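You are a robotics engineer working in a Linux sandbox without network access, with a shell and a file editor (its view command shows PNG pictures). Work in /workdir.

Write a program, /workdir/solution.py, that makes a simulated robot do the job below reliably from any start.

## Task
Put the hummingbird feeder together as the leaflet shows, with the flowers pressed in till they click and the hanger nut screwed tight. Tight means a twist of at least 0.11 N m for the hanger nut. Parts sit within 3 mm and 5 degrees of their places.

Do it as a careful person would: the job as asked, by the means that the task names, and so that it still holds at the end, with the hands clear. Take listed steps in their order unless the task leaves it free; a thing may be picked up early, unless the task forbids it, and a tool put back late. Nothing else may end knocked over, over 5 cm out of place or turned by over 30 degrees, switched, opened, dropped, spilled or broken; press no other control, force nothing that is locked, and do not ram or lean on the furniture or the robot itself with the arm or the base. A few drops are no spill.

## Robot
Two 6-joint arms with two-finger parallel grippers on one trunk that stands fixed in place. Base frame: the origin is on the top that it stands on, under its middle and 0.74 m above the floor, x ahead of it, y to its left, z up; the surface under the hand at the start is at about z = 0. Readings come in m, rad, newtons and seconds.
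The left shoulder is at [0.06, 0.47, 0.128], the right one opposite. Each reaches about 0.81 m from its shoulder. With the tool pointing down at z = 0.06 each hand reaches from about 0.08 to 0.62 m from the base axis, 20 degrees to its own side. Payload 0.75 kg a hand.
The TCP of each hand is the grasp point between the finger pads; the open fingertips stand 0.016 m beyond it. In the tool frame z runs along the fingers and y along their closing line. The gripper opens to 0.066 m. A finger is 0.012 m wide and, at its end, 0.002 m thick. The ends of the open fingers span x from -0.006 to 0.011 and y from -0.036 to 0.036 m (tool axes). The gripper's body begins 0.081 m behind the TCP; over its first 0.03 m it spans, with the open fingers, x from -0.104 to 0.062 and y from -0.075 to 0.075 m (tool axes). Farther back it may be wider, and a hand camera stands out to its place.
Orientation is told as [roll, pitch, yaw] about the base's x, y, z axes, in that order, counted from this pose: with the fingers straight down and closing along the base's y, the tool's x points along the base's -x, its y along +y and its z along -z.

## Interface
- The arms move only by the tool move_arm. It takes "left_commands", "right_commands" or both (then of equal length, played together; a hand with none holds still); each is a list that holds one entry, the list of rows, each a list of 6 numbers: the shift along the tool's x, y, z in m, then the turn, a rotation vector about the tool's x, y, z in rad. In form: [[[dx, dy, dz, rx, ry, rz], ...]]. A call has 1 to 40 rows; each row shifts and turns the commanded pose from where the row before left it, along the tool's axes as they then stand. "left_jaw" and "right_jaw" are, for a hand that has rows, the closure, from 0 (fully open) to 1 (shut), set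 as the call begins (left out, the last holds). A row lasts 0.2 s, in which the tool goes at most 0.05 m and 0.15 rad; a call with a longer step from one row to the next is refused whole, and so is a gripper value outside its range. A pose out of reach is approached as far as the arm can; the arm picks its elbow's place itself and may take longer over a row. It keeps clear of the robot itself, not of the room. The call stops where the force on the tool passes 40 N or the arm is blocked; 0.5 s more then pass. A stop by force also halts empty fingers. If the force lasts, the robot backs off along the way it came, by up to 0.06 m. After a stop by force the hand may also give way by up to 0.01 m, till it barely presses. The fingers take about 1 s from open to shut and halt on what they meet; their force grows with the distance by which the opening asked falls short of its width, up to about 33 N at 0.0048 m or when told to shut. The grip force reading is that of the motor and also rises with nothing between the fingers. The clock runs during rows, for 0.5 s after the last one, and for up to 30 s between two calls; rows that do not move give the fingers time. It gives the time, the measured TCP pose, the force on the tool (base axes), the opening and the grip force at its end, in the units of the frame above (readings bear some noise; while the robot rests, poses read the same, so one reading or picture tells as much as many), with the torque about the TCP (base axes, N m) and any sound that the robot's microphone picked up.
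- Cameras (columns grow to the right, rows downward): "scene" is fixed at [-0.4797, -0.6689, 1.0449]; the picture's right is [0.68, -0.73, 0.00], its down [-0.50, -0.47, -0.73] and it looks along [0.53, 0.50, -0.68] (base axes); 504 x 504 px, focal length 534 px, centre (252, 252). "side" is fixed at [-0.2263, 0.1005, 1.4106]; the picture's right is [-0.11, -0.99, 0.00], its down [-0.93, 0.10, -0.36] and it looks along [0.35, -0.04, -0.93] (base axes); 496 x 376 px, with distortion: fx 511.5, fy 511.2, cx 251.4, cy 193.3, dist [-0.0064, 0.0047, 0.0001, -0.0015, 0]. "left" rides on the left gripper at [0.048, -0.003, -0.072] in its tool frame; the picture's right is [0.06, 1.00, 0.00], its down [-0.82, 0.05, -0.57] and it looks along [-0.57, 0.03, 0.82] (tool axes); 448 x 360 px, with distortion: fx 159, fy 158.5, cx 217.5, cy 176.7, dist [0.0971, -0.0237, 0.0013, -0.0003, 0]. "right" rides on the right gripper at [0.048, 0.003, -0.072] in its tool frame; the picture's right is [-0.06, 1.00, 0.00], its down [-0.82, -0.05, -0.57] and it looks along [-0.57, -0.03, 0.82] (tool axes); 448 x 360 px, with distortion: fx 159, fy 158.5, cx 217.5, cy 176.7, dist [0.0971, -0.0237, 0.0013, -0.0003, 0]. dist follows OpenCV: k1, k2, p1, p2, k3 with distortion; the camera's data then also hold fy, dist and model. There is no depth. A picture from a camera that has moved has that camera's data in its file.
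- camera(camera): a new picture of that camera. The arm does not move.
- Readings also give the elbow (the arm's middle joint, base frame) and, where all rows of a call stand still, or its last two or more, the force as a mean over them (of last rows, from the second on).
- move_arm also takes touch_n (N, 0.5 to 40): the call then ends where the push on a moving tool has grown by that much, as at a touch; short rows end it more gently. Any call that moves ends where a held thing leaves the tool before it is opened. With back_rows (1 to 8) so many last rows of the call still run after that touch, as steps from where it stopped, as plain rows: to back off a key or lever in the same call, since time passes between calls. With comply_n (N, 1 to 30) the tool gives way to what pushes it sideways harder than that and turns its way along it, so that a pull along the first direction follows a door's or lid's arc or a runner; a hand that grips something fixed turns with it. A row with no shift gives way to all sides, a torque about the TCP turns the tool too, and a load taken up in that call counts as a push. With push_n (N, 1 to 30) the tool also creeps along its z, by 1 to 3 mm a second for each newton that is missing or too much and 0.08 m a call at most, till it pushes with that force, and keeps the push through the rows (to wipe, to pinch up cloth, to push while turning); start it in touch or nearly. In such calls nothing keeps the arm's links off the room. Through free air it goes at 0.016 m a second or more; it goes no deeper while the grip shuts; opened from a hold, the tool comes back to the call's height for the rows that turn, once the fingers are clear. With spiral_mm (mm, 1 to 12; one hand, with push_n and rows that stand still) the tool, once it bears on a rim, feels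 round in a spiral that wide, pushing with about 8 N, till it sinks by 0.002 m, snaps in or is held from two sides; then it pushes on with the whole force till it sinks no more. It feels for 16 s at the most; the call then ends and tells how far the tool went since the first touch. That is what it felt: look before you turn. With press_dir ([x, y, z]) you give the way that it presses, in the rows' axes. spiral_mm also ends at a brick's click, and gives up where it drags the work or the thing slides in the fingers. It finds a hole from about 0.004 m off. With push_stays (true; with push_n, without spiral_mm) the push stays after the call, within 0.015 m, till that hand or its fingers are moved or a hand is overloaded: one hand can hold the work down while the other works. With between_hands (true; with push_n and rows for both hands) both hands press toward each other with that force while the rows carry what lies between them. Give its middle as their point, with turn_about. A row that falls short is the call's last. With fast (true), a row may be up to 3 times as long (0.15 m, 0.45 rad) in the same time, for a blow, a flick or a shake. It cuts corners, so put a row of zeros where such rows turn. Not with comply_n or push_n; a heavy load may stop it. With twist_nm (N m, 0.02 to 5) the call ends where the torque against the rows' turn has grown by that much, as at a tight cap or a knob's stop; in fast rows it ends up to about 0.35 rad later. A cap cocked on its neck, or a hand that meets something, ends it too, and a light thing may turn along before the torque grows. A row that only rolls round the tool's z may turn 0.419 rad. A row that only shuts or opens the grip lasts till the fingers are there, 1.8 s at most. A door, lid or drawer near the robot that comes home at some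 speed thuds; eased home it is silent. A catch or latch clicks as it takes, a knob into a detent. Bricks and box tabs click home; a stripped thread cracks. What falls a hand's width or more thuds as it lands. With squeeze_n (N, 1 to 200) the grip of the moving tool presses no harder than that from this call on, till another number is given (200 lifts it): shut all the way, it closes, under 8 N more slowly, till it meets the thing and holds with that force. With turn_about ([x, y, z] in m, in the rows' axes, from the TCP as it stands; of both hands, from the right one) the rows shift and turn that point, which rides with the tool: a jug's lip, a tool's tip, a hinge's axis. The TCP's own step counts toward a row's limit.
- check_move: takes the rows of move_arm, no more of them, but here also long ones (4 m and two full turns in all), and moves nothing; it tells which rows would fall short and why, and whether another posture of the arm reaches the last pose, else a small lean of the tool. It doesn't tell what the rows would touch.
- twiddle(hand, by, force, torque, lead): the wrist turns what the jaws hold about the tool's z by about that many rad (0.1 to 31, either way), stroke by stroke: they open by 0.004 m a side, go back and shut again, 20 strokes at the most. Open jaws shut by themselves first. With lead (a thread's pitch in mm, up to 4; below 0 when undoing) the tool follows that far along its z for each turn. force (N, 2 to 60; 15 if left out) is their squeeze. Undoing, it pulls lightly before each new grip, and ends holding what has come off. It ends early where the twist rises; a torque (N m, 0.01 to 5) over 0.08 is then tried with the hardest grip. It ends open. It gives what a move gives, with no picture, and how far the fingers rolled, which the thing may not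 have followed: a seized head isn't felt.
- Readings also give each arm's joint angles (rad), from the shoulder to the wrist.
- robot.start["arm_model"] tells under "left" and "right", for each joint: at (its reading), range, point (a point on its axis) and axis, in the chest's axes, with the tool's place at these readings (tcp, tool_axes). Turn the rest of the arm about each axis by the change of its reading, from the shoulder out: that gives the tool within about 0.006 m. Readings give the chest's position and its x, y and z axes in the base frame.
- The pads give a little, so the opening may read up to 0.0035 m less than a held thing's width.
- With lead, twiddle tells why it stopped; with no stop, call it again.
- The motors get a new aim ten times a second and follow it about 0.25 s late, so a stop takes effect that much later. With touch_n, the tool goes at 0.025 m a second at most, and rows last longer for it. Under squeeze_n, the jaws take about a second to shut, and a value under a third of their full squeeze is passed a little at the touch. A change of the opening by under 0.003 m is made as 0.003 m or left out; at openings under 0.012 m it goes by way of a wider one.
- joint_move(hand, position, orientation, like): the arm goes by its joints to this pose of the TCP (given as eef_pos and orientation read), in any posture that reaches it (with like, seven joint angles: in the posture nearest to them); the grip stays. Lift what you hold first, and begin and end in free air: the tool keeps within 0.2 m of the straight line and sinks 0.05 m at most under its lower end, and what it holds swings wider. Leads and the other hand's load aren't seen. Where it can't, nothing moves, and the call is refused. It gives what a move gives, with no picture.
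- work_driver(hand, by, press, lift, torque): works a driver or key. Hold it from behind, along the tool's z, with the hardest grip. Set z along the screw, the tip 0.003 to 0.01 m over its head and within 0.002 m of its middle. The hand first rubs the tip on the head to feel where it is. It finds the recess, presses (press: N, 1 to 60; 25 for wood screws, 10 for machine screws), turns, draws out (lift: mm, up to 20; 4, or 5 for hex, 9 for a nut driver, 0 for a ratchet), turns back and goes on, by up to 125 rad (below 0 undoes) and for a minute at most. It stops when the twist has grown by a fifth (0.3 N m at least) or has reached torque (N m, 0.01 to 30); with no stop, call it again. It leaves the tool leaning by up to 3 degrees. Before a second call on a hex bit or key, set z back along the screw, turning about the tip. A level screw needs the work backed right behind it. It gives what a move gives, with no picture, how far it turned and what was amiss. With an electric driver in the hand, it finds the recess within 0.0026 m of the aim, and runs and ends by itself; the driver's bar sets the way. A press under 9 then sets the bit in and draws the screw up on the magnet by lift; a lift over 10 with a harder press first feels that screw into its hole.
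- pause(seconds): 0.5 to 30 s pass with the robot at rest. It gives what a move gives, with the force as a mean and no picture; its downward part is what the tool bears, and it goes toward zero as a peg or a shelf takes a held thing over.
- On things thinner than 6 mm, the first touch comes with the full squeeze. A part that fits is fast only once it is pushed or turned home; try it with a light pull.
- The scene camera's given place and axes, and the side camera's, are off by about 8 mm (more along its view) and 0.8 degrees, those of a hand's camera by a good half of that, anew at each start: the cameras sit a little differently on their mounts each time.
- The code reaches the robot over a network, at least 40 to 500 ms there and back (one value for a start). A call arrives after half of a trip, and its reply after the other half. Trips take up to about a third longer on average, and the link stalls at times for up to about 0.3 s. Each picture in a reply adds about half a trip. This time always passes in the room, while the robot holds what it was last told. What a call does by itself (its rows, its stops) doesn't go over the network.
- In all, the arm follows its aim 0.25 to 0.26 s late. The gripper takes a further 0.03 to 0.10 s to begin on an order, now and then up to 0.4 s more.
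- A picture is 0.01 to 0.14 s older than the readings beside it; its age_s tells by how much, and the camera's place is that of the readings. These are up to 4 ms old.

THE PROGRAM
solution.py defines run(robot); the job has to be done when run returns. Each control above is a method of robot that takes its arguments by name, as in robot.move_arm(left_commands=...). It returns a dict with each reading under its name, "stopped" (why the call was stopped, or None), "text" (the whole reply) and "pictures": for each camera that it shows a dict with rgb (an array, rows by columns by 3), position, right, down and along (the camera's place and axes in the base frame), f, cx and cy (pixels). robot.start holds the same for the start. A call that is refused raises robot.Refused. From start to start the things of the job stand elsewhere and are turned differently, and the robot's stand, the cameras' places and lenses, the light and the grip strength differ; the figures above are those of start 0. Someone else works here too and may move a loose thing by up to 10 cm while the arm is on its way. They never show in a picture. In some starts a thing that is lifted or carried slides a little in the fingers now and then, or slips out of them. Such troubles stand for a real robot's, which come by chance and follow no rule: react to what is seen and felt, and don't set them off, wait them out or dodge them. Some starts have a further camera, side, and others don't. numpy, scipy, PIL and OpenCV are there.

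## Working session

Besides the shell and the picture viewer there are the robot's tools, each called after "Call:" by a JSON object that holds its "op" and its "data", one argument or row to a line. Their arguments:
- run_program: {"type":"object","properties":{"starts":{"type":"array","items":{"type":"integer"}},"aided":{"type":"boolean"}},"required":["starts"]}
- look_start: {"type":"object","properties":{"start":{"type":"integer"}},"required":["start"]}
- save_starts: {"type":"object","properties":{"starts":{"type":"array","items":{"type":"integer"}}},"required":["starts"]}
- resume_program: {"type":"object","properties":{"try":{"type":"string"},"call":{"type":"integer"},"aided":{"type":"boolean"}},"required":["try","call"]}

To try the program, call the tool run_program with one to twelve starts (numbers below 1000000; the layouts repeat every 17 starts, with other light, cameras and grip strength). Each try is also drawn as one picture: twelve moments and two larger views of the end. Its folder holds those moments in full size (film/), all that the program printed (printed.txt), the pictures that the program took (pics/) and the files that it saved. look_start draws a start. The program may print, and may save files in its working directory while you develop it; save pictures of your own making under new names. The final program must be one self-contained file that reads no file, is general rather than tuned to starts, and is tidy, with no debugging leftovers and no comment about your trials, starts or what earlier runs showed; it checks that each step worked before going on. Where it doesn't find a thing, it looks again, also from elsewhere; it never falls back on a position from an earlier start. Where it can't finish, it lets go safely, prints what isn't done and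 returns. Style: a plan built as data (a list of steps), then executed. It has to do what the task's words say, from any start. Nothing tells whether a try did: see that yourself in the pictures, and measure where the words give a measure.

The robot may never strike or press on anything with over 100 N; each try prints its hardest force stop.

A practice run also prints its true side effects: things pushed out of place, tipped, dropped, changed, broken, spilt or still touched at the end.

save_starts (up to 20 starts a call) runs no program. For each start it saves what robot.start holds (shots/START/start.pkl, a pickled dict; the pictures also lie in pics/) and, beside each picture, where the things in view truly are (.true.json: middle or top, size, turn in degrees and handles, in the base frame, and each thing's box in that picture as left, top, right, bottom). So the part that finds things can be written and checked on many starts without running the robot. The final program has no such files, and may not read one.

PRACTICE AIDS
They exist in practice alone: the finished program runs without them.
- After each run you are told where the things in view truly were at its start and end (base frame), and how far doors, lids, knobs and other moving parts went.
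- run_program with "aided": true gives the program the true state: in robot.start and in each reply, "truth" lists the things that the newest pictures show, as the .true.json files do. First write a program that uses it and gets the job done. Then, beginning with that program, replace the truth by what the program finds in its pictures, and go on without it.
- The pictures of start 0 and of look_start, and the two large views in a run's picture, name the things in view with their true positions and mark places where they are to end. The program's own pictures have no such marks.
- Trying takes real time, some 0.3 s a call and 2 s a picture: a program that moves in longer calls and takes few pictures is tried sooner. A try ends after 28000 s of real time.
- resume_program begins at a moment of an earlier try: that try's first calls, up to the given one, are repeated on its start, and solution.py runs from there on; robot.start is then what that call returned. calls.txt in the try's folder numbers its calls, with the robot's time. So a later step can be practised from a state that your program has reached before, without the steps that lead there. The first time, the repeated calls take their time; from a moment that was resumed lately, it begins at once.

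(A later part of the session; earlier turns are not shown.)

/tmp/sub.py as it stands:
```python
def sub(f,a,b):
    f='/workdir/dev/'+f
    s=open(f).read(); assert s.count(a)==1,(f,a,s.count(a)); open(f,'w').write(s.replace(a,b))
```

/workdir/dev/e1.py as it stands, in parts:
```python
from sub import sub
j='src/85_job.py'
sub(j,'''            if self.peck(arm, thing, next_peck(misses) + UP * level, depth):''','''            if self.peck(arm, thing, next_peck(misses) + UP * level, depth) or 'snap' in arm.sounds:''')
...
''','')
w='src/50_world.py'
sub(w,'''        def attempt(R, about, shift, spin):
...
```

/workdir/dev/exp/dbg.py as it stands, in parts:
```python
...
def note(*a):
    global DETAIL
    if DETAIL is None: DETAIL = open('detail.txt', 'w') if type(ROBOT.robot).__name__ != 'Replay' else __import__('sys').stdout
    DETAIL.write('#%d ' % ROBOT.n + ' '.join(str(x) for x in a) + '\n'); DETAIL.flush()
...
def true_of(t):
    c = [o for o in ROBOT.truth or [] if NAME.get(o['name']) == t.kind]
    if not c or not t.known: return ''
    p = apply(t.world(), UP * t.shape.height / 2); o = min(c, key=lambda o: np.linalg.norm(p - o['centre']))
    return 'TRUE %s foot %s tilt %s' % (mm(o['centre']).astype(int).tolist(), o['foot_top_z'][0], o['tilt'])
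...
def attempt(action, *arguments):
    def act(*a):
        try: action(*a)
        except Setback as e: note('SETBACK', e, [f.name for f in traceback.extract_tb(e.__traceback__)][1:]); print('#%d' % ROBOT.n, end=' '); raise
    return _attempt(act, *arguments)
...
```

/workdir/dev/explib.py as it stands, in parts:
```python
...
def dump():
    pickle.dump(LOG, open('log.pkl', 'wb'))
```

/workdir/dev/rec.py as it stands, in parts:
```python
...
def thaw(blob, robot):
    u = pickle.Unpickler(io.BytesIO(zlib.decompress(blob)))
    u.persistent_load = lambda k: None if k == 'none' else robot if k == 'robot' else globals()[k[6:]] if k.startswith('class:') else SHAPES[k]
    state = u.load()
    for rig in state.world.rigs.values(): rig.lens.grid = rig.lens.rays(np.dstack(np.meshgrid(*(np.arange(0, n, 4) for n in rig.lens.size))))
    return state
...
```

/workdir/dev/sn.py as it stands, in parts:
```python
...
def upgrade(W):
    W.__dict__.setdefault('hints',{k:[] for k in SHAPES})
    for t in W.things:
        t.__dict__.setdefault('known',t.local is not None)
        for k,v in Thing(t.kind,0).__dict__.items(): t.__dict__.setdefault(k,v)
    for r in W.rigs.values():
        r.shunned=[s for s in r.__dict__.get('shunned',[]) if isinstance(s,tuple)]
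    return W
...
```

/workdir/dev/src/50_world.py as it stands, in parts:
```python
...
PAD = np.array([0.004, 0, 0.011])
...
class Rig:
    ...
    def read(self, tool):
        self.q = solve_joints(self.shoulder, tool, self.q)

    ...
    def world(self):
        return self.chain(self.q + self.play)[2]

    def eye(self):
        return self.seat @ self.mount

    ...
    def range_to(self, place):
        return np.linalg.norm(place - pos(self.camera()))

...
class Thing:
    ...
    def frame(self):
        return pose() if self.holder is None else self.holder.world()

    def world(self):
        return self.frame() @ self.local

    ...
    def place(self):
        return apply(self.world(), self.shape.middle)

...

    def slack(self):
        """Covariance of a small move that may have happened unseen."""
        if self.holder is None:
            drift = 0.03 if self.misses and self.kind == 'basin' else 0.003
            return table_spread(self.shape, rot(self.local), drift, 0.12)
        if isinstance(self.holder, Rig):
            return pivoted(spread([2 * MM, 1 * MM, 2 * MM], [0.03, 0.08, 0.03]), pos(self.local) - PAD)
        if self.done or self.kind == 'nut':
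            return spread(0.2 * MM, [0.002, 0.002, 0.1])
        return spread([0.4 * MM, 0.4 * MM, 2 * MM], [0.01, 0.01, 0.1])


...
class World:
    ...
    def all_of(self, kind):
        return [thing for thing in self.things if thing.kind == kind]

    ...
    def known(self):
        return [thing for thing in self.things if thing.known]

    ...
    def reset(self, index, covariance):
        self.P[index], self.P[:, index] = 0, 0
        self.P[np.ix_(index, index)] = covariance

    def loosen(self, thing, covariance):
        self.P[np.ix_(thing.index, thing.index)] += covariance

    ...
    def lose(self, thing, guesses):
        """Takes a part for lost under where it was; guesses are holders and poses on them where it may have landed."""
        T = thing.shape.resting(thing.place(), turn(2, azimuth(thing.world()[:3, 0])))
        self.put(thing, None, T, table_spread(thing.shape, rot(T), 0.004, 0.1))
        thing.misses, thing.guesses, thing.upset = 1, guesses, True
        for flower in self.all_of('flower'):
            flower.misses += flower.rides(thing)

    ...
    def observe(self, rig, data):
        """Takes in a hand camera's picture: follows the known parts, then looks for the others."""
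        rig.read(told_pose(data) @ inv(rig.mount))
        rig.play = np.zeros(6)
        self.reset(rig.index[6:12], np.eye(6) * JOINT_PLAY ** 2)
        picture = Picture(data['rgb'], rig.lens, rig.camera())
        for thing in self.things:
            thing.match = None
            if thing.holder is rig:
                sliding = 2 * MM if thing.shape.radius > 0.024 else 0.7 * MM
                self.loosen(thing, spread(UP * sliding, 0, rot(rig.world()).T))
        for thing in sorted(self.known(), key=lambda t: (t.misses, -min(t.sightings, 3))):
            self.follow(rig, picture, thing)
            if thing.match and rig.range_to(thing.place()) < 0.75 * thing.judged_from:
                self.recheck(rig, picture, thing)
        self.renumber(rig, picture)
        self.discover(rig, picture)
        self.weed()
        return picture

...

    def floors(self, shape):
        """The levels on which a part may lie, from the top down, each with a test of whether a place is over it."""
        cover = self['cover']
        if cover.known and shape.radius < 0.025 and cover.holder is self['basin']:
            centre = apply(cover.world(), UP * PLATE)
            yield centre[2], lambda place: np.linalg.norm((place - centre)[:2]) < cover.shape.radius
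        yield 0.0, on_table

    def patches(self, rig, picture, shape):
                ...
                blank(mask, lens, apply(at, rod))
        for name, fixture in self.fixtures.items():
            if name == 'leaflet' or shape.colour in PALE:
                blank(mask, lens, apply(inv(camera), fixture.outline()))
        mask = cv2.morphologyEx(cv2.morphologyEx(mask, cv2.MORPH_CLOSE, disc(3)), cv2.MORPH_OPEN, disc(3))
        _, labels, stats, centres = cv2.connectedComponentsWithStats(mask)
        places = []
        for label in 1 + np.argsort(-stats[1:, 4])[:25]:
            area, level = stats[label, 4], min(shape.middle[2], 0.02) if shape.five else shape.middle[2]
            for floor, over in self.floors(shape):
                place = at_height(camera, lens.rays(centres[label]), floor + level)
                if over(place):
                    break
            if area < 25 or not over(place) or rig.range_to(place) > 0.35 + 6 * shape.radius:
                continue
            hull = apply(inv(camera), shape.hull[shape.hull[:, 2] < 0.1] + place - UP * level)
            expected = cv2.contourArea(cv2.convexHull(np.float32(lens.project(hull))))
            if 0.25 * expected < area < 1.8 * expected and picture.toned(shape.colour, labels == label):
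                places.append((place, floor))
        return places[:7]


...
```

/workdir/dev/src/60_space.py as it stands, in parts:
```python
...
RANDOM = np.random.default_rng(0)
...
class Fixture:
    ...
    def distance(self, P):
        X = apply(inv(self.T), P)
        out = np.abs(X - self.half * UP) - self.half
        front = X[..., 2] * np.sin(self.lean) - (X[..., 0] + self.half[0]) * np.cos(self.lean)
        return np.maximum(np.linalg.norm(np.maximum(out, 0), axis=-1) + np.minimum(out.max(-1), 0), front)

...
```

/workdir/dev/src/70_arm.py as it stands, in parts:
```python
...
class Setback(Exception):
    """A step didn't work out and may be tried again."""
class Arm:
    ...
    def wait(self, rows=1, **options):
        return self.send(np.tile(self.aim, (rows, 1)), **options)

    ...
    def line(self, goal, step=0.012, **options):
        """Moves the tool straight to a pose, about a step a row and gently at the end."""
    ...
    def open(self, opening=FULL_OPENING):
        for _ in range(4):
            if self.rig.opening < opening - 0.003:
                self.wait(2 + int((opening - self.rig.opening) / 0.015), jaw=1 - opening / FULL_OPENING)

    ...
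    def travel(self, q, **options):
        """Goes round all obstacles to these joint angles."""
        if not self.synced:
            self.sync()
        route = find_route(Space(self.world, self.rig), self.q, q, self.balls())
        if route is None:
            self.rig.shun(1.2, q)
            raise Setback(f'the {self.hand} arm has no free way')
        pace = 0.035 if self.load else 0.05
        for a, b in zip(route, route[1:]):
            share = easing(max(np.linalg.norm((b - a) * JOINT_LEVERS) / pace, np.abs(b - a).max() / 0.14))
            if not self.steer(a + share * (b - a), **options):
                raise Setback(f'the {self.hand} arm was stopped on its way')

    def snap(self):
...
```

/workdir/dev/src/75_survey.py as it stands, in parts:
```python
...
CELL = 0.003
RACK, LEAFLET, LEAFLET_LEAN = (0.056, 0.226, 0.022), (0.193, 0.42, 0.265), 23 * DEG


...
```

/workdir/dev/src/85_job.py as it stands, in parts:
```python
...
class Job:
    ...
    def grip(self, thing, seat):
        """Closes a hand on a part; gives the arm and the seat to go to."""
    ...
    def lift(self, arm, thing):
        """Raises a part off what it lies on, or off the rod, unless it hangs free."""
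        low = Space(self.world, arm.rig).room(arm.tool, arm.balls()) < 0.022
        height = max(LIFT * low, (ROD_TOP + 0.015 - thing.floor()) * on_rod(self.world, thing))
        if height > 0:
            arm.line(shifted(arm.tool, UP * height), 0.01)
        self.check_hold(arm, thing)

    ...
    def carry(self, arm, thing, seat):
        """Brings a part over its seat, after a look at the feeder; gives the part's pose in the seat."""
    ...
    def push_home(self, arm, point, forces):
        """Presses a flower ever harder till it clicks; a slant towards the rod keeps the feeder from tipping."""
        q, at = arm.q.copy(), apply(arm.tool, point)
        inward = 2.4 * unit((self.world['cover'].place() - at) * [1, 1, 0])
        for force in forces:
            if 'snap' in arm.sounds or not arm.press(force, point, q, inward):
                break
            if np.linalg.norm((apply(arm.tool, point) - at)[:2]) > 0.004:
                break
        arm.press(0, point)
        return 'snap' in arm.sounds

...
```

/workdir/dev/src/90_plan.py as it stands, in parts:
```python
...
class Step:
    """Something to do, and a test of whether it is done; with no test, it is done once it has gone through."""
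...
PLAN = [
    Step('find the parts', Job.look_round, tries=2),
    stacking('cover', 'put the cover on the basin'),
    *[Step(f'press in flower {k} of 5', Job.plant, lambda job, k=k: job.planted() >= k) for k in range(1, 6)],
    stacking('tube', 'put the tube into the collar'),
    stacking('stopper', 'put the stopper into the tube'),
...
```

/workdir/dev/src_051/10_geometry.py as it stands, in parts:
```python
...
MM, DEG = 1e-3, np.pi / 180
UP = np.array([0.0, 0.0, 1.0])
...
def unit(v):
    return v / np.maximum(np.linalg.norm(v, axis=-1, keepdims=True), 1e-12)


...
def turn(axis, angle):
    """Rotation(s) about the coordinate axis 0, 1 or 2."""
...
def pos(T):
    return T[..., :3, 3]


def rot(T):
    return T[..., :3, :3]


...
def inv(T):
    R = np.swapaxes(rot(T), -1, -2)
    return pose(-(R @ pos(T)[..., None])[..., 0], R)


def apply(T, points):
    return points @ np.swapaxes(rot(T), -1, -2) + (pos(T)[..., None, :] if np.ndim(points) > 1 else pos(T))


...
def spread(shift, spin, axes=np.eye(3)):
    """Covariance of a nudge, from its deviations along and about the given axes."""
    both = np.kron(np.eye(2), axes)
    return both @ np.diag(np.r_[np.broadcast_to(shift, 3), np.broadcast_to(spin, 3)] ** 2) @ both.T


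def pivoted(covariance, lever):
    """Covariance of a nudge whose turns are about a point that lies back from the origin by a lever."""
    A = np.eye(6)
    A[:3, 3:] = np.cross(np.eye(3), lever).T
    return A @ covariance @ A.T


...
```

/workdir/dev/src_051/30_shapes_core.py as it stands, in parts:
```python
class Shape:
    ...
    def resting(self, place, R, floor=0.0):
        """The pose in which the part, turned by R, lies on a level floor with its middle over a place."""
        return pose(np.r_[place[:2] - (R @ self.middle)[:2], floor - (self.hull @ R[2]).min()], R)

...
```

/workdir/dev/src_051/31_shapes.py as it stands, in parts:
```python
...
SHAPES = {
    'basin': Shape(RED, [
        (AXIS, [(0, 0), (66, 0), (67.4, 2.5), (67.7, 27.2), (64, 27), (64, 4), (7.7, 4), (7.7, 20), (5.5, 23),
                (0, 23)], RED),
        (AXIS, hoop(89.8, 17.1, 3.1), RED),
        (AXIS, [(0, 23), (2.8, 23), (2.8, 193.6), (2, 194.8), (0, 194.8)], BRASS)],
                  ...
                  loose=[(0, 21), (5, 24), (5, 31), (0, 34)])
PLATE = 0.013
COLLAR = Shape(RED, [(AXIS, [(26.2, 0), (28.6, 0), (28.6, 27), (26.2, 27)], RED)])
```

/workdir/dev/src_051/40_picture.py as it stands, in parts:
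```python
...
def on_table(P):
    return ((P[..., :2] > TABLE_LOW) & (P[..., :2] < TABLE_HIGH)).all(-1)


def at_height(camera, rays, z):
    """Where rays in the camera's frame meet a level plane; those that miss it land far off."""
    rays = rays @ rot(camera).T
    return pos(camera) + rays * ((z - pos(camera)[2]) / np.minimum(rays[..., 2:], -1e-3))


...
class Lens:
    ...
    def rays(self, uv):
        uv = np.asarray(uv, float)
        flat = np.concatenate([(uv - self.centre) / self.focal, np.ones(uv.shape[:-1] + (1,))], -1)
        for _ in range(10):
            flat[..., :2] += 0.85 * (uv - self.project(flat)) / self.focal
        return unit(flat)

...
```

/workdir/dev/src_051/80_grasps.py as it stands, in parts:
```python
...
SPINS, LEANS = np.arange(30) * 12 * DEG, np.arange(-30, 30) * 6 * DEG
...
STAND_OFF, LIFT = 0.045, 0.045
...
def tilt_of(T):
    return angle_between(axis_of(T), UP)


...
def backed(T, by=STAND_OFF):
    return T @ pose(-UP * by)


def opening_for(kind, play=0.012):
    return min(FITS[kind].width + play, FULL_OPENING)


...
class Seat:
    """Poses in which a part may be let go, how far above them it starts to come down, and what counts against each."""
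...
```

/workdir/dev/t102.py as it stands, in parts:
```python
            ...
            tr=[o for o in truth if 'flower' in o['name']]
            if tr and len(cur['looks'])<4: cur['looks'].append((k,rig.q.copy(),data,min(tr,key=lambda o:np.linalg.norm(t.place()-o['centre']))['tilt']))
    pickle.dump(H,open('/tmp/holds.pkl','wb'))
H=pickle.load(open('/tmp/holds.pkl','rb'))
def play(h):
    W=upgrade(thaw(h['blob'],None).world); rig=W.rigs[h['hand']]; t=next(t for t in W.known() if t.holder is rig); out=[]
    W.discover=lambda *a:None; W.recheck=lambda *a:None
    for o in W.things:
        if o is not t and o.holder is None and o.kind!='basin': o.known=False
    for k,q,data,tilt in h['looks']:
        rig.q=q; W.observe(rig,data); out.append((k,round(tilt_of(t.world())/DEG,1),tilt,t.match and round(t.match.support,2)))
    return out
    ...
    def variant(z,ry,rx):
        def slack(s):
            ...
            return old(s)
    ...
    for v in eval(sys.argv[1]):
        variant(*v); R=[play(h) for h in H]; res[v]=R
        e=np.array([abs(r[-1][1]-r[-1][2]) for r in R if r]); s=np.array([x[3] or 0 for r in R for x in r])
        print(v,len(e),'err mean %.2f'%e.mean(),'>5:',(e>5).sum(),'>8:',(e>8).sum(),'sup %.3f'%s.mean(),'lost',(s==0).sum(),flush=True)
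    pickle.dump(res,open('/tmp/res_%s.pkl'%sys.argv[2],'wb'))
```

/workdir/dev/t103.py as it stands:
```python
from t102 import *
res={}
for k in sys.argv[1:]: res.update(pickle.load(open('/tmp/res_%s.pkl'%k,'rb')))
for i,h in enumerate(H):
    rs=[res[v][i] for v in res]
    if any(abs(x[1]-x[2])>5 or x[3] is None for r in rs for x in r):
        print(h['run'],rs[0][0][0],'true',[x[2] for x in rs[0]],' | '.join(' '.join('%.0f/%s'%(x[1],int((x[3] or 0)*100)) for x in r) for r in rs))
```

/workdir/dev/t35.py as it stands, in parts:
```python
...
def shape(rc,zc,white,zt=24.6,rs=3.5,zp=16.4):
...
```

```bash
cd /workdir/dev; rm /tmp/holds.pkl; python3 - <<'EOF'
s=open('t102.py').read()
s=s.replace("min(tr,key=lambda o:np.linalg.norm(t.place()-o['centre']))['tilt']))","min(tr,key=lambda o:np.linalg.norm(t.place()-o['centre']))))")
s=s.replace("def play(h):","def play(h,spin=0,side=0):")
s=s.replace("""    for k,q,data,tilt in h['looks']:
        rig.q=q; W.observe(rig,data); out.append((k,round(tilt_of(t.world())/DEG,1),tilt,t.match and round(t.match.support,2)))""",
"""    for k,q,data,o in h['looks']:
        W.loosen(t,spread([side*MM,side*MM,0],UP*spin,rot(t.local)))
        rig.q=q; W.observe(rig,data); out.append((k,round(tilt_of(t.world())/DEG,1),o['tilt'],t.match and round(t.match.support,2),(apply(t.world(),UP*.0125)[2]-o['centre'][2])*1e3))""")
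s=s.replace("variant(*v); R=[play(h) for h in H]","variant(*v[:3]); R=[play(h,*v[3:]) for h in H]")
s=s.replace("'lost',(s==0).sum(),flush=True)","'lost',(s==0).sum(),'dz',np.quantile([r[-1][4] for r in R if r],[0,.02,.16,.5,.84,.98,1]).round(1),flush=True)")
open('t102.py','w').write(s)
s=open('t103.py').read()
s=s.replace("abs(x[1]-x[2])>5 or","abs(x[1]-x[2])>5 or abs(x[4])>3 or").replace("'%.0f/%s'%(x[1],int((x[3] or 0)*100))","'%.0f/%s/%.0f'%(x[1],int((x[3] or 0)*100),x[4])")
open('t103.py','w').write(s)
EOF
timeout 200 python3 -c "import t102; print(len(t102.H))"; (timeout 370 python3 t102.py "[(2,.08,.03),(2,.08,.03,.08,0)]" a & timeout 370 python3 t102.py "[(2,.08,.03,.08,.6),(1,.05,.02,.08,.6)]" b; wait); python3 t103.py a b
```

```text
210
(2, 0.08, 0.03, 0.08, 0.6) 210 err mean 1.16 >5: 3 >8: 1 sup 0.880 lost 2 dz [-4.3 -3.3 -1.7 -0.4  0.6  1.5  2.8]
(2, 0.08, 0.03) 210 err mean 1.59 >5: 10 >8: 5 sup 0.880 lost 2 dz [-6.3 -3.4 -1.6 -0.3  0.6  1.5  2.9]
(1, 0.05, 0.02, 0.08, 0.6) 210 err mean 1.18 >5: 3 >8: 0 sup 0.878 lost 4 dz [-4.5 -3.  -1.6 -0.3  0.6  1.6  2.7]
(2, 0.08, 0.03, 0.08, 0) 210 err mean 1.29 >5: 5 >8: 2 sup 0.878 lost 4 dz [-4.5 -3.3 -1.5 -0.3  0.7  2.   2.9]
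042_start92 258 true [90, 10, 6] 91/56/-1 4/91/-1 2/87/-2 | 80/72/-3 15/80/-2 8/83/-1 | 80/71/-3 14/84/-2 9/84/-2 | 81/70/-3 13/87/-2 8/80/-2
042_start96 201 true [7, 5, 5] 2/98/1 0/89/1 0/75/-0 | 2/98/1 1/80/1 0/78/-0 | 2/99/1 1/88/1 1/79/-0 | 1/97/1 0/80/1 1/76/-0
042_start96 254 true [58, 5, 7] 59/70/0 4/57/3 3/93/1 | 59/71/0 4/91/0 7/94/-0 | 59/69/0 4/83/0 7/93/-0 | 59/71/0 4/90/0 7/92/-0
045_start101 187 true [3, 3, 4, 4] 1/84/-1 1/90/-3 1/88/-3 1/82/-4 | 1/87/-2 1/85/-3 1/90/-4 1/82/-4 | 1/89/-1 0/89/-3 1/85/-3 1/82/-3 | 1/88/-1 1/82/-3 1/87/-3 1/89/-3
045_start109 257 true [90, 1, 1] 91/95/-2 1/91/-2 1/86/-2 | 90/96/-2 0/86/-2 2/82/-3 | 90/96/-2 0/88/-2 1/81/-3 | 90/95/-2 0/92/-2 1/84/-2
045_start110 187 true [8, 7, 8] 2/81/-1 1/87/-1 2/82/-2 | 2/80/-1 1/88/-1 2/82/-2 | 1/81/-1 1/87/-1 2/80/-2 | 2/80/-0 1/86/-1 2/80/-2
045_start110 248 true [59, 9, 8] 58/91/-1 0/81/-1 0/83/-2 | 58/92/-0 2/88/-2 2/80/-2 | 59/96/-1 7/84/-1 7/89/-3 | 58/94/-1 5/86/-2 5/89/-3
045_start96 118 true [1, 1, 1] 0/85/-1 6/94/-4 6/91/-5 | 1/86/-1 6/96/-3 6/91/-5 | 1/86/-1 1/95/-1 1/95/-3 | 1/86/-1 1/91/-1 1/91/-3
047_start117 154 true [1, 1, 1, 0] 2/97/-1 1/94/-1 1/84/-3 0/83/-3 | 2/97/-1 1/94/-1 1/84/-3 0/83/-4 | 2/97/-1 1/94/-1 1/84/-3 1/83/-4 | 2/97/-1 1/90/-0 1/82/-2 0/83/-3
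047_start120 184 true [59, 11, 10, 9] 61/81/-0 0/83/0 2/83/0 1/85/0 | 61/85/-0 9/81/0 9/81/0 8/81/-0 | 61/84/-0 8/77/0 9/80/0 8/81/-0 | 61/85/-0 8/79/0 9/80/-0 8/81/-0
049_start134 223 true [59, 8, 6] 60/93/-1 2/89/-0 2/89/-1 | 60/92/-1 5/85/-0 4/85/-1 | 60/95/-1 5/87/-0 4/86/-1 | 60/96/-1 5/89/-0 4/87/-1
049_start142 117 true [5, 6, 6] 1/85/-1 0/93/-0 1/84/0 | 1/85/-1 0/94/-0 1/83/0 | 1/85/-1 0/94/-0 1/84/0 | 1/91/-1 0/91/-0 1/86/0
053_start177 299 true [90, 1, 9, 10] 92/65/-3 8/76/-3 1/77/-2 1/75/-2 | 92/64/-3 8/79/-4 1/81/-2 1/78/-2 | 92/63/-3 8/77/-4 0/83/-2 1/80/-2 | 91/59/-2 1/59/-3 7/72/-2 7/68/-2
053_start182 397 true [60, 10, 10, 13] 59/96/-2 1/92/-1 1/87/-2 1/86/-3 | 59/96/-2 7/90/-2 7/87/-2 9/83/-3 | 59/96/-2 7/91/-2 7/87/-2 9/83/-3 | 60/95/-2 8/91/-1 8/84/-2 10/84/-3
053_start189 122 true [60, 8, 6, 5] 59/61/0 2/79/1 2/80/0 1/81/0 | 60/62/-0 7/77/1 6/79/0 5/81/0 | 59/61/-0 8/78/1 6/80/0 5/81/0 | 60/63/-0 7/78/1 6/79/0 5/82/0
053_start189 344 true [1, 0, 1] 1/93/-1 1/84/-3 1/82/-3 | 1/94/-1 0/85/-3 1/79/-3 | 1/94/-1 0/85/-3 1/78/-3 | 1/93/-1 1/86/-3 1/84/-3
054_start182 152 true [5, 6, 5, 5] 1/78/-2 1/94/-0 1/85/-0 1/93/0 | 1/84/-2 1/94/-0 1/85/-0 1/93/0 | 1/81/-2 1/94/-0 1/85/-0 1/93/0 | 1/78/-2 1/94/-0 1/86/-0 1/95/1
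054_start182 424 true [59, 2, 2] 59/74/-1 1/63/-2 0/81/-3 | 59/74/-1 2/63/-1 2/82/-3 | 59/74/-2 2/67/-2 1/82/-3 | 59/76/-2 2/65/-2 1/78/-3
054_start195 468 true [87, 5, 5] 83/0/-20 5/61/-1 5/78/-0 | 83/0/-20 1/0/2 0/0/3 | 83/0/-20 6/78/-0 5/78/-0 | 83/0/-20 1/0/2 0/0/3
054_start195 632 true [4, 3, 3, 4] 0/95/4 0/96/1 0/97/1 1/94/-0 | 0/97/4 0/96/1 0/97/1 1/94/-0 | 0/95/4 0/96/1 0/97/1 1/94/-0 | 0/95/4 0/98/1 0/97/1 1/94/-0
054_start195 685 true [59, 8, 8, 7] 58/96/-2 1/92/-1 2/92/-1 1/96/-2 | 58/92/-1 6/94/-1 6/91/-2 5/90/-2 | 58/92/-1 6/94/-1 6/91/-2 5/92/-2 | 57/96/-2 3/92/-1 3/93/-2 2/91/-2
054_start195 788 true [58, 4, 4, 3] 58/0/-0 3/99/-0 2/98/-0 2/98/-1 | 58/0/-0 4/99/-0 2/100/-0 2/99/-1 | 58/0/-0 4/99/-0 2/100/-0 2/99/-0 | 58/0/-0 4/99/-0 2/99/-0 2/99/-1
054_start197 300 true [1, 1, 11, 10] 2/97/-1 12/88/-3 2/89/-3 1/94/-2 | 2/97/-1 1/87/-2 12/89/-1 10/93/-1 | 2/97/-1 1/85/-2 12/87/-1 10/93/-1 | 2/98/-1 1/87/-2 12/88/-1 10/88/-1
054_start199 231 true [59, 11, 10, 9] 62/67/1 8/79/-5 1/78/-6 0/80/-6 | 62/77/1 7/69/-1 8/72/-3 7/66/-4 | 62/73/1 7/68/-2 9/75/-3 7/81/-4 | 62/76/1 7/71/-2 9/70/-3 7/82/-4
054_start199 296 true [59, 8, 6] 60/53/-0 2/73/0 1/76/0 | 42/65/-7 16/65/-2 16/70/-1 | 60/52/-1 6/73/-0 5/78/-0 | 60/56/-1 5/72/-0 4/76/-0
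054_start200 192 true [1, 0, 9, 9] 1/74/-0 8/83/-5 0/86/-5 0/74/-6 | 1/76/-0 1/71/-2 8/89/-2 8/85/-2 | 1/73/-0 2/74/-2 8/88/-2 8/85/-1 | 1/75/0 1/72/-2 8/83/-1 8/83/-1
```

```bash
cd /workdir/dev; cat > t104.py <<'EOF'
from t102 import *
def play(h,spin,side,first,vert):
    W=upgrade(thaw(h['blob'],None).world); rig=W.rigs[h['hand']]; t=next(t for t in W.known() if t.holder is rig); out=[]
    W.discover=lambda *a:None; W.recheck=lambda *a:None
    for o in W.things:
        if o is not t and o.holder is None and o.kind!='basin': o.known=False
    W.reset(t.index,pivoted(spread([1.5*MM,1.5*MM,.8*MM],[.02,.02,vert],rot(rig.world()).T),pos(t.local)-PAD)+spread(0,UP*first,rot(t.local)))
    for k,q,data,o in h['looks']:
        W.loosen(t,spread([side*MM,side*MM,0],UP*spin,rot(t.local)))
        rig.q=q; W.observe(rig,data); out.append((k,round(tilt_of(t.world())/DEG,1),o['tilt'],t.match and round(t.match.support,2),(apply(t.world(),UP*.0125)[2]-o['centre'][2])*1e3))
    return out
res={}
for v in eval(sys.argv[1]):
    R=[play(h,*v) for h in H]; res[v]=R; txt=''
    for name,sel in (('up',lambda r:r[0][2]<30),('lying',lambda r:r[0][2]>=30)):
        Q=[r for r in R if r and sel(r)]
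        e=np.array([abs(r[-1][1]-r[-1][2]) for r in Q]); s=np.array([x[3] or 0 for r in Q for x in r])
        txt+=' | %s %d err %.2f >4:%d max %.0f sup %.3f lost %d dz %s'%(name,len(e),e.mean(),(e>4).sum(),e.max(),s.mean(),(s==0).sum(),np.quantile([r[-1][4] for r in Q],[0,.16,.5,.84,1]).round(1))
    print(v,txt,flush=True)
pickle.dump(res,open('/tmp/res_%s.pkl'%sys.argv[2],'wb'))
EOF
(timeout 570 python3 t104.py "[(.08,.6,0,.15),(.08,.6,.15,.15),(.08,.6,.15,.05),(.08,.6,.15,.02)]" a & timeout 570 python3 t104.py "[(.08,1.,.15,.05),(.12,.6,0.1,.05),(.05,.4,.2,.05),(.12,1.,0.1,.05)]" b; wait)
```

```text
(0.08, 0.6, 0, 0.15)  | up 177 err 1.08 >4:4 max 6 sup 0.891 lost 0 dz [-3.8 -1.6 -0.3  0.6  2.2] | lying 33 err 1.53 >4:2 max 9 sup 0.817 lost 2 dz [-4.5 -2.  -0.3  1.   2.8]
(0.08, 1.0, 0.15, 0.05)  | up 177 err 1.11 >4:4 max 7 sup 0.892 lost 0 dz [-3.8 -1.8 -0.4  0.6  2.3] | lying 33 err 1.44 >4:1 max 9 sup 0.812 lost 2 dz [-4.4 -2.1 -0.5  1.4  2.9]
(0.08, 0.6, 0.15, 0.15)  | up 177 err 1.09 >4:3 max 6 sup 0.891 lost 0 dz [-3.8 -1.6 -0.4  0.6  2.3] | lying 33 err 1.46 >4:1 max 9 sup 0.810 lost 3 dz [-4.2 -2.  -0.2  1.1  2.9]
(0.12, 0.6, 0.1, 0.05)  | up 177 err 1.11 >4:5 max 6 sup 0.892 lost 0 dz [-3.8 -1.7 -0.4  0.6  2.2] | lying 33 err 1.51 >4:1 max 9 sup 0.821 lost 2 dz [-5.5 -2.  -0.3  1.2  2.8]
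(0.08, 0.6, 0.15, 0.05)  | up 177 err 1.11 >4:5 max 7 sup 0.891 lost 0 dz [-3.8 -1.6 -0.4  0.6  2.2] | lying 33 err 1.52 >4:1 max 9 sup 0.820 lost 2 dz [-5.3 -2.1 -0.3  1.5  2.8]
(0.05, 0.4, 0.2, 0.05)  | up 177 err 1.13 >4:5 max 7 sup 0.891 lost 0 dz [-3.7 -1.5 -0.3  0.6  2.2] | lying 33 err 1.53 >4:1 max 9 sup 0.815 lost 2 dz [-3.8 -2.1 -0.3  0.8  2.8]
(0.08, 0.6, 0.15, 0.02)  | up 177 err 1.10 >4:5 max 6 sup 0.891 lost 0 dz [-3.8 -1.7 -0.4  0.6  2.3] | lying 33 err 1.70 >4:1 max 9 sup 0.814 lost 2 dz [-4.2 -2.1 -0.3  1.2  2.9]
(0.12, 1.0, 0.1, 0.05)  | up 177 err 1.10 >4:5 max 6 sup 0.889 lost 0 dz [-3.9 -1.8 -0.4  0.6  2.3] | lying 33 err 1.49 >4:1 max 9 sup 0.810 lost 2 dz [-4.3 -2.1 -0.5  1.3  2.9]
```

```bash
cd /workdir/dev; python3 - <<'EOF'
from sub import sub
sub('src/85_job.py', 'inward = 2.4 * unit(', 'inward = 1.2 * unit(')
sub('src/50_world.py', '''            if thing.holder is rig:
                sliding = 2 * MM if thing.shape.radius > 0.024 else 0.7 * MM
                self.loosen(thing, spread(UP * sliding, 0, rot(rig.world()).T))
''', '''            if thing.holder is rig:
                self.loosen(thing, thing.creep())
''')
sub('src/50_world.py', '''    def slack(self):
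''', '''    def creep(self):
        """Covariance of how far a held part slides down between two looks; a flower also rolls between the pads."""
        sliding = spread(UP * (2 * MM if self.shape.radius > 0.024 else 0.7 * MM), 0, rot(self.frame()).T)
        return sliding + spread([0.6 * MM, 0.6 * MM, 0], UP * 0.08, rot(self.local)) * (self.kind == 'flower')

    def slack(self):
''')
sub('src/50_world.py', '''    def floors(self, shape):
        """The levels on which a part may lie, from the top down, each with a test of whether a place is over it."""
        cover = self['cover']
        if cover.known and shape.radius < 0.025 and cover.holder is self['basin']:
            centre = apply(cover.world(), UP * PLATE)
            yield centre[2], lambda place: np.linalg.norm((place - centre)[:2]) < cover.shape.radius
        yield 0.0, on_table
''', '''    def footing(self, shape, camera, ray):
        """The place of a part that is seen along a ray, and the level that it lies on: the cover, rack or table."""
        cover, rack = self['cover'], self.fixtures.get('rack')

        def place(floor):
            return at_height(camera, ray, floor + min(shape.middle[2], 0.02 if shape.five else 1))

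        if cover.known and shape.radius < 0.025 and cover.holder is self['basin']:
            centre = apply(cover.world(), UP * PLATE)
            if np.linalg.norm((place(centre[2]) - centre)[:2]) < cover.shape.radius:
                return place(centre[2]), centre[2]
        if rack and all(rack.distance(place(floor) * [1, 1, 0]) < MM for floor in (0, RACK[2])):
            return place(RACK[2]), RACK[2]
        return place(0), 0.0
''')
sub('src/50_world.py', '''            area, level = stats[label, 4], min(shape.middle[2], 0.02) if shape.five else shape.middle[2]
            for floor, over in self.floors(shape):
                place = at_height(camera, lens.rays(centres[label]), floor + level)
                if over(place):
                    break
            if area < 25 or not over(place) or rig.range_to(place) > 0.35 + 6 * shape.radius:
                continue
            hull = apply(inv(camera), shape.hull[shape.hull[:, 2] < 0.1] + place - UP * level)
''', '''            area, (place, floor) = stats[label, 4], self.footing(shape, camera, lens.rays(centres[label]))
            if area < 25 or not on_table(place) or rig.range_to(place) > 0.35 + 6 * shape.radius:
                continue
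            hull = apply(inv(camera), shape.hull[shape.hull[:, 2] < 0.1] + np.r_[place[:2], floor])
''')
sub('src/75_survey.py', '''RACK, LEAFLET, LEAFLET_LEAN = (0.056, 0.226, 0.022), (0.193, 0.42, 0.265), 23 * DEG
''', '')
sub('src/31_shapes.py', '''PLATE = 0.013
''', '''PLATE = 0.013
RACK, LEAFLET, LEAFLET_LEAN = (0.056, 0.226, 0.022), (0.193, 0.42, 0.265), 23 * DEG
''')
sub('src/70_arm.py', '''                raise Setback(f'the {self.hand} arm was stopped on its way')
''', '''                raise Setback(f"the {self.hand} arm didn't get through: {self.reply['stopped'] or 'out of reach'}")
''')
EOF
cat build.py; cat exp/full.py; cat exp/e9.py | head -40; grep -n "def spread" -A8 src/10_geometry.py
```

```text
import sys, glob, base64
parts=[open(f).read() for f in sorted(glob.glob('/workdir/dev/src/*.py'))]
text=''.join(p.rstrip('\n')+('\n\n' if i==0 else '\n\n\n') for i,p in enumerate(parts)).rstrip('\n')+'\n'
if len(sys.argv)>1:
    text+='\n\n'+open('/workdir/dev/rec.py').read()+open('/workdir/dev/viz.py').read()
    if len(sys.argv)>2: text+='\nBLOB = base64.b64decode(%r)\n'%base64.b64encode(open(sys.argv[2],'rb').read())
    else: text+='\nBLOB = None\n'
    text+=open('/workdir/dev/exp/dbg.py').read()+open('/workdir/dev/exp/%s.py'%sys.argv[1]).read()
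compile(text,'solution.py','exec')
open('/workdir/solution.py','w').write(text); print(len(text.splitlines()),'lines')

def trn(robot, tag=''):
    t = robot.last.get('truth') or robot.truth
    print(' ', robot.n, tag, ' '.join('%s %s %s t%s y%s' % (o['name'][:3], mm(o['centre']).astype(int).tolist(), o['foot_top_z'][0], o['tilt'], o.get('yaw')) for o in t or [] if any(n in o['name'] for n in ('nut', 'basin'))))
_follow = World.follow
World.follow = lambda s, rig, pic, t: None if t.kind == 'nut' and t.holder is not None and pos(rig.world())[2] > 0.1 else _follow(s, rig, pic, t)
def roll(arm, to, pace=0.13, **k):
    aims = np.tile(arm.aim, (int(abs(to - arm.aim[5]) / pace) + 1, 1)); aims[:, 5] = np.linspace(arm.aim[5], to, len(aims) + 1)[1:]
    return arm.send(aims, **k)
def run(robot):
    robot, J, W = resumed(robot)
    nut = W['nut']
    arm, frame = J.bring(nut)
    J.descend(arm, nut, frame); trn(robot, 'down')
    arm.press(0, PAD)
    W.put(nut, W['basin'], pose(pos(frame), rot(squared(nut))), spread([0.3 * MM, 0.3 * MM, 0.5 * MM], 0.005))
    pad = PAD * [0, 1, 1]; seated_at = 0
    for stroke in range(9):
        arm.open(opening_for('nut', 0.012))
        roll(arm, -2.8); arm.look()
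        axis = W['basin'].world()
        foot = max(0.1878 - stroke * 0.0012, 0.182)
        R = swing(axis_of(arm.tool), -UP) @ rot(arm.tool)
        T = pose(apply(axis, UP * (foot + 0.01)) - R @ pad, R)
        arm.settle(T, 1.0 * MM, pad, tries=4); off = mm(arm.miss(T, pad))
        arm.shut(); arm.press(4, pad); trn(robot, 'S%d w%.1f off %s' % (stroke, arm.rig.opening * 1e3, off))
        log = []
        for to in np.linspace(-2.8, 2.8, 9)[1:]:
            roll(arm, to); arm.wait(1)
            t = {o['name'][:8]: o for o in robot.last['truth']}
            log.append('%d/%.2f/%d,%d' % (1e3 * (arm.aim[5] - arm.q[5]), arm.reading('ft_torque')[2], t['hanger n']['yaw'], t['feeder b']['yaw']))
            if arm.aim[5] - arm.q[5] > 0.035: break
        print('    ', ' '.join(log), 'z', mm(apply(arm.tool, pad))); trn(robot)
        arm.press(0, pad)
        if to < 2.7: break
106:def spread(shift, spin, axes=np.eye(3)):
107-    """Covariance of a nudge, from its deviations along and about the given axes."""
108-    both = np.kron(np.eye(2), axes)
109-    return both @ np.diag(np.r_[np.broadcast_to(shift, 3), np.broadcast_to(spin, 3)] ** 2) @ both.T
110-
111-
112-def pivoted(covariance, lever):
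113-    """Covariance of a nudge whose turns are about a point that lies back from the origin by a lever."""
114-    A = np.eye(6)
```

```bash
cd /workdir/dev; cat > exp/rack.py <<'EOF'

def drop_on_rack(job, thing, along, height, R):
    W = job.world; rack = W.fixtures['rack']
    spot = apply(rack.T, np.array([RANDOM.uniform(-.01, .01), along, 0]))
    seat = Seat(np.array([thing.shape.resting(spot, turn(2, s) @ R, RACK[2] + height) for s in SPINS]), LIFT, False)
    arm, _ = job.grip(thing, seat); job.lift(arm, thing); frame = job.carry(arm, thing, seat)
    arm.line(frame @ inv(thing.local), 0.008); arm.open(opening_for(thing.kind, 0.02))
    W.lose(thing, []); arm.line(backed(arm.tool, 0.08)); arm.wait(4)
    note('DROPPED', thing.kind, true_of(thing)); print('dropped', thing.kind, true_of(thing))
def drops(job):
    W = job.world; fl = sorted(W.all_of('flower'), key=lambda t: t.place()[1] if t.known else 9)
    for thing, along, height, R in ((fl[0], -0.09, 0.004, np.eye(3)), (fl[1], -0.025, 0.006, SHAPES['flower'].rests[1]), (W['moat'], 0.03, 0.006, np.eye(3)), (W['nut'], 0.09, 0.006, SHAPES['nut'].rests[0])):
        if not attempt(job.find, thing) or not attempt(drop_on_rack, job, thing, along, height, R): attempt(job.recover)
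PLAN.insert(2, Step('drops', drops, tries=1, needed=False))
EOF
python3 build.py rack
```

```text
2711 lines
```

Call:
{"op": "run_program", "data": {
  "starts": [195,197,200,202],
  "aided": true
}}

```text
start 195: the program ran to its end; ended at 909 s after 519 calls; force stops 0; side effects: none; picture: runs/055_start195/film.png
truly, at the start (base frame, m): feeder basin middle [0.355, 0.059, 0.097], turned -90.0 degrees; feeder cover middle [0.251, 0.307, 0.014], turned -93.0 degrees; nectar tube middle [0.106, 0.314, 0.043], turned 65.0 degrees; tube stopper middle [0.448, 0.207, 0.009], turned -124.0 degrees; rain shade middle [0.512, -0.173, 0.021], turned -118.0 degrees; ant moat middle [0.472, -0.359, 0.011], turned 119.0 degrees; feeding flower middle [0.194, 0.053, 0.013], turned -4.0 degrees; feeding flower middle [0.481, 0.11, 0.013], turned 12.0 degrees; feeding flower middle [0.327, -0.165, 0.013], turned 76.0 degrees; feeding flower middle [0.219, -0.289, 0.013], turned 108.0 degrees; feeding flower middle [0.175, -0.175, 0.013], turned -100.0 degrees; hanger nut middle [0.302, -0.351, 0.014], turned -141.0 degrees; flower rack middle [0.207, -0.122, 0.011], turned -70.0 degrees; leaflet middle [0.64, 0.293, 0.133], turned -89.0 degrees
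truly, at the end (base frame, m): feeder basin middle [0.355, 0.059, 0.097], turned -90.0 degrees; feeder cover middle [0.355, 0.06, 0.033], turned -88.0 degrees; nectar tube middle [0.355, 0.061, 0.074], turned 156.0 degrees; tube stopper middle [0.354, 0.061, 0.118], turned -136.0 degrees; rain shade middle [0.355, 0.06, 0.14], turned -115.0 degrees; ant moat middle [0.185, -0.093, 0.033], turned 67.0 degrees; feeding flower middle [0.315, 0.087, 0.033], turned -117.0 degrees; feeding flower middle [0.368, 0.106, 0.033], turned -12.0 degrees; feeding flower middle [0.372, 0.015, 0.033], turned 87.0 degrees; feeding flower middle [0.403, 0.062, 0.033], turned 121.0 degrees; feeding flower middle [0.318, 0.03, 0.033], turned 16.0 degrees; hanger nut middle [0.168, -0.042, 0.036], turned -126.0 degrees
dropped flower TRUE [237, -204, 24] foot 0.011 tilt 0
#126 Setback: the flower can't be put in its place as it is held
dropped moat TRUE [186, -95, 33] foot 0.022 tilt 0
dropped nut TRUE [168, -43, 36] foot 0.019 tilt 90
#496 Setback: the moat can't be got at
#500 Setback: the moat can't be got at
#503 Setback: the moat can't be got at
#506 Setback: the moat can't be got at
#509 Setback: the moat can't be got at
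#512 Setback: the moat can't be got at
#515 Setback: the moat can't be got at
#518 Setback: the moat can't be got at
Not done: put the ant moat on; screw the hanger nut tight

start 197: the program ran to its end; ended at 1056 s after 591 calls; force stops 0; side effects: none; picture: runs/055_start197/film.png
truly, at the start (base frame, m): feeder basin middle [0.351, 0.037, 0.097], turned -99.0 degrees; feeder cover middle [0.224, 0.286, 0.014], turned -3.0 degrees; nectar tube middle [0.475, 0.333, 0.043], turned 176.0 degrees; tube stopper middle [0.325, 0.453, 0.009], turned 12.0 degrees; rain shade middle [0.392, -0.18, 0.021], turned 95.0 degrees; ant moat middle [0.168, -0.345, 0.011], turned 53.0 degrees; feeding flower middle [0.177, 0.173, 0.013], turned 7.0 degrees; feeding flower middle [0.201, -0.414, 0.013], turned 99.0 degrees; feeding flower middle [0.209, -0.074, 0.013], turned -24.0 degrees; feeding flower middle [0.27, -0.421, 0.013], turned 92.0 degrees; feeding flower middle [0.511, -0.109, 0.013], turned -74.0 degrees; hanger nut middle [0.096, -0.282, 0.014], turned 108.0 degrees; flower rack middle [0.26, -0.185, 0.011], turned -90.0 degrees; leaflet middle [0.63, 0.159, 0.133], turned -92.0 degrees
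truly, at the end (base frame, m): feeder basin middle [0.352, 0.042, 0.097], turned -27.0 degrees; feeder cover middle [0.351, 0.042, 0.033], turned -173.0 degrees; nectar tube middle [0.352, 0.042, 0.074], turned 170.0 degrees; tube stopper middle [0.352, 0.042, 0.118], turned 121.0 degrees; rain shade middle [0.351, 0.042, 0.14], turned 86.0 degrees; ant moat middle [0.25, -0.157, 0.033], turned 175.0 degrees; feeding flower middle [0.318, 0.077, 0.033], turned 86.0 degrees; feeding flower middle [0.308, 0.021, 0.033], turned -141.0 degrees; feeding flower middle [0.398, 0.033, 0.033], turned -21.0 degrees; feeding flower middle [0.374, 0.084, 0.033], turned 156.0 degrees; feeding flower middle [0.357, -0.006, 0.033], turned -33.0 degrees; hanger nut middle [0.25, -0.093, 0.036], turned 16.0 degrees
dropped flower TRUE [257, -268, 29] foot 0.009 tilt 45
#134 Setback: the flower can't be put in its place as it is held
dropped moat TRUE [250, -156, 33] foot 0.022 tilt 0
dropped nut TRUE [250, -93, 36] foot 0.016 tilt 88
#566 Setback: the moat can't be got at
#569 Setback: the moat can't be got at
#572 Setback: the moat can't be got at
#575 Setback: the moat can't be got at
#578 Setback: the moat can't be got at
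#581 Setback: the moat can't be got at
#584 Setback: the moat can't be got at
#590 Setback: the moat can't be got at
Not done: put the ant moat on; screw the hanger nut tight

start 200: the program ran to its end; ended at 1723 s after 979 calls; force stops 4, the hardest at 50 N; side effects: none; picture: runs/055_start200/film.png
truly, at the start (base frame, m): feeder basin middle [0.336, -0.05, 0.097], turned -88.0 degrees; feeder cover middle [0.241, 0.206, 0.014], turned -178.0 degrees; nectar tube middle [0.371, 0.099, 0.043], turned -129.0 degrees; tube stopper middle [0.328, 0.406, 0.009], turned -105.0 degrees; rain shade middle [0.375, -0.288, 0.021], turned -172.0 degrees; ant moat middle [0.2, -0.508, 0.011], turned 71.0 degrees; feeding flower middle [0.204, -0.391, 0.013], turned -120.0 degrees; feeding flower middle [0.175, 0.014, 0.013], turned -40.0 degrees; feeding flower middle [0.383, -0.463, 0.013], turned -60.0 degrees; feeding flower middle [0.118, -0.357, 0.013], turned 74.0 degrees; feeding flower middle [0.269, -0.45, 0.013], turned -23.0 degrees; hanger nut middle [0.196, -0.088, 0.014], turned 96.0 degrees; leaflet middle [0.56, 0.065, 0.133], turned -89.0 degrees; flower rack middle [0.21, -0.235, 0.011], turned -90.0 degrees
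truly, at the end (base frame, m): feeder basin middle [0.346, -0.037, 0.097], turned -19.0 degrees; feeder cover middle [0.345, -0.038, 0.033], turned -19.0 degrees; nectar tube middle [0.345, -0.038, 0.074], turned -111.0 degrees; tube stopper middle [0.345, -0.037, 0.118], turned 125.0 degrees; rain shade middle [0.315, -0.196, 0.021], turned 175.0 degrees; ant moat middle [0.157, -0.217, 0.021], turned 97.0 degrees; feeding flower middle [0.359, -0.084, 0.033], turned 131.0 degrees; feeding flower middle [0.393, -0.039, 0.033], turned 35.0 degrees; feeding flower middle [0.36, 0.008, 0.033], turned 70.0 degrees; feeding flower middle [0.306, -0.009, 0.033], turned 153.0 degrees; feeding flower middle [0.305, -0.065, 0.033], turned -169.0 degrees; hanger nut middle [0.198, -0.148, 0.036], turned -150.0 degrees; flower rack middle [0.208, -0.236, 0.011], turned -90.0 degrees
dropped flower TRUE [204, -320, 29] foot 0.008 tilt 47
#174 Setback: the flower can't be put in its place as it is held
dropped moat TRUE [202, -204, 33] foot 0.022 tilt 0
dropped nut TRUE [203, -148, 36] foot 0.019 tilt 90
#546 Setback: the right arm didn't get through: stopped in row 10 (right hand): the held thing left the tool; the commanded pose is now the measured one
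#613 Setback: the shade wasn't gripped
#672 Setback: the shade isn't to be seen
#746 Setback: the shade isn't to be seen
#820 Setback: the shade isn't to be seen
#885 Setback: the right hand met something
#941 Setback: the shade wasn't gripped
#977 Setback: the shade wasn't gripped
Not done: put the rain shade on; put the ant moat on; screw the hanger nut tight

start 202: the program ran to its end; ended at 1032 s after 568 calls; force stops 0; side effects: none; picture: runs/055_start202/film.png
truly, at the start (base frame, m): feeder basin middle [0.34, 0.128, 0.097], turned -98.0 degrees; feeder cover middle [0.372, 0.388, 0.014], turned -44.0 degrees; nectar tube middle [0.224, 0.394, 0.043], turned 136.0 degrees; tube stopper middle [0.116, 0.258, 0.009], turned 10.0 degrees; rain shade middle [0.582, -0.097, 0.021], turned 82.0 degrees; ant moat middle [0.43, -0.242, 0.011], turned 21.0 degrees; feeding flower middle [0.185, 0.149, 0.013], turned -66.0 degrees; feeding flower middle [0.167, -0.121, 0.013], turned -60.0 degrees; feeding flower middle [0.508, 0.023, 0.013], turned 10.0 degrees; feeding flower middle [0.314, -0.203, 0.013], turned -151.0 degrees; feeding flower middle [0.338, -0.143, 0.013], turned -158.0 degrees; hanger nut middle [0.101, -0.157, 0.014], turned 104.0 degrees; flower rack middle [0.26, -0.085, 0.011], turned -90.0 degrees; leaflet middle [0.613, 0.328, 0.133], turned -89.0 degrees
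truly, at the end (base frame, m): feeder basin middle [0.338, 0.129, 0.097], turned -98.0 degrees; feeder cover middle [0.339, 0.13, 0.033], turned -96.0 degrees; nectar tube middle [0.34, 0.129, 0.074], turned 45.0 degrees; tube stopper middle [0.339, 0.129, 0.118], turned -83.0 degrees; rain shade middle [0.339, 0.13, 0.14], turned 85.0 degrees; ant moat middle [0.25, -0.051, 0.033], turned 50.0 degrees; feeding flower middle [0.298, 0.106, 0.033], turned -102.0 degrees; feeding flower middle [0.387, 0.124, 0.033], turned -139.0 degrees; feeding flower middle [0.349, 0.083, 0.033], turned 79.0 degrees; feeding flower middle [0.304, 0.162, 0.033], turned 74.0 degrees; feeding flower middle [0.359, 0.173, 0.033], turned -92.0 degrees; hanger nut middle [0.253, 0.003, 0.036], turned -64.0 degrees
dropped flower TRUE [260, -172, 24] foot 0.011 tilt 0
#131 Setback: the flower can't be put in its place as it is held
dropped moat TRUE [251, -51, 33] foot 0.022 tilt 0
dropped nut TRUE [253, 3, 36] foot 0.018 tilt 89
#545 Setback: the moat can't be got at
#549 Setback: the moat can't be got at
#552 Setback: the moat can't be got at
#555 Setback: the moat can't be got at
#558 Setback: the moat can't be got at
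#561 Setback: the moat can't be got at
#564 Setback: the moat can't be got at
#567 Setback: the moat can't be got at
Not done: put the ant moat on; screw the hanger nut tight
```

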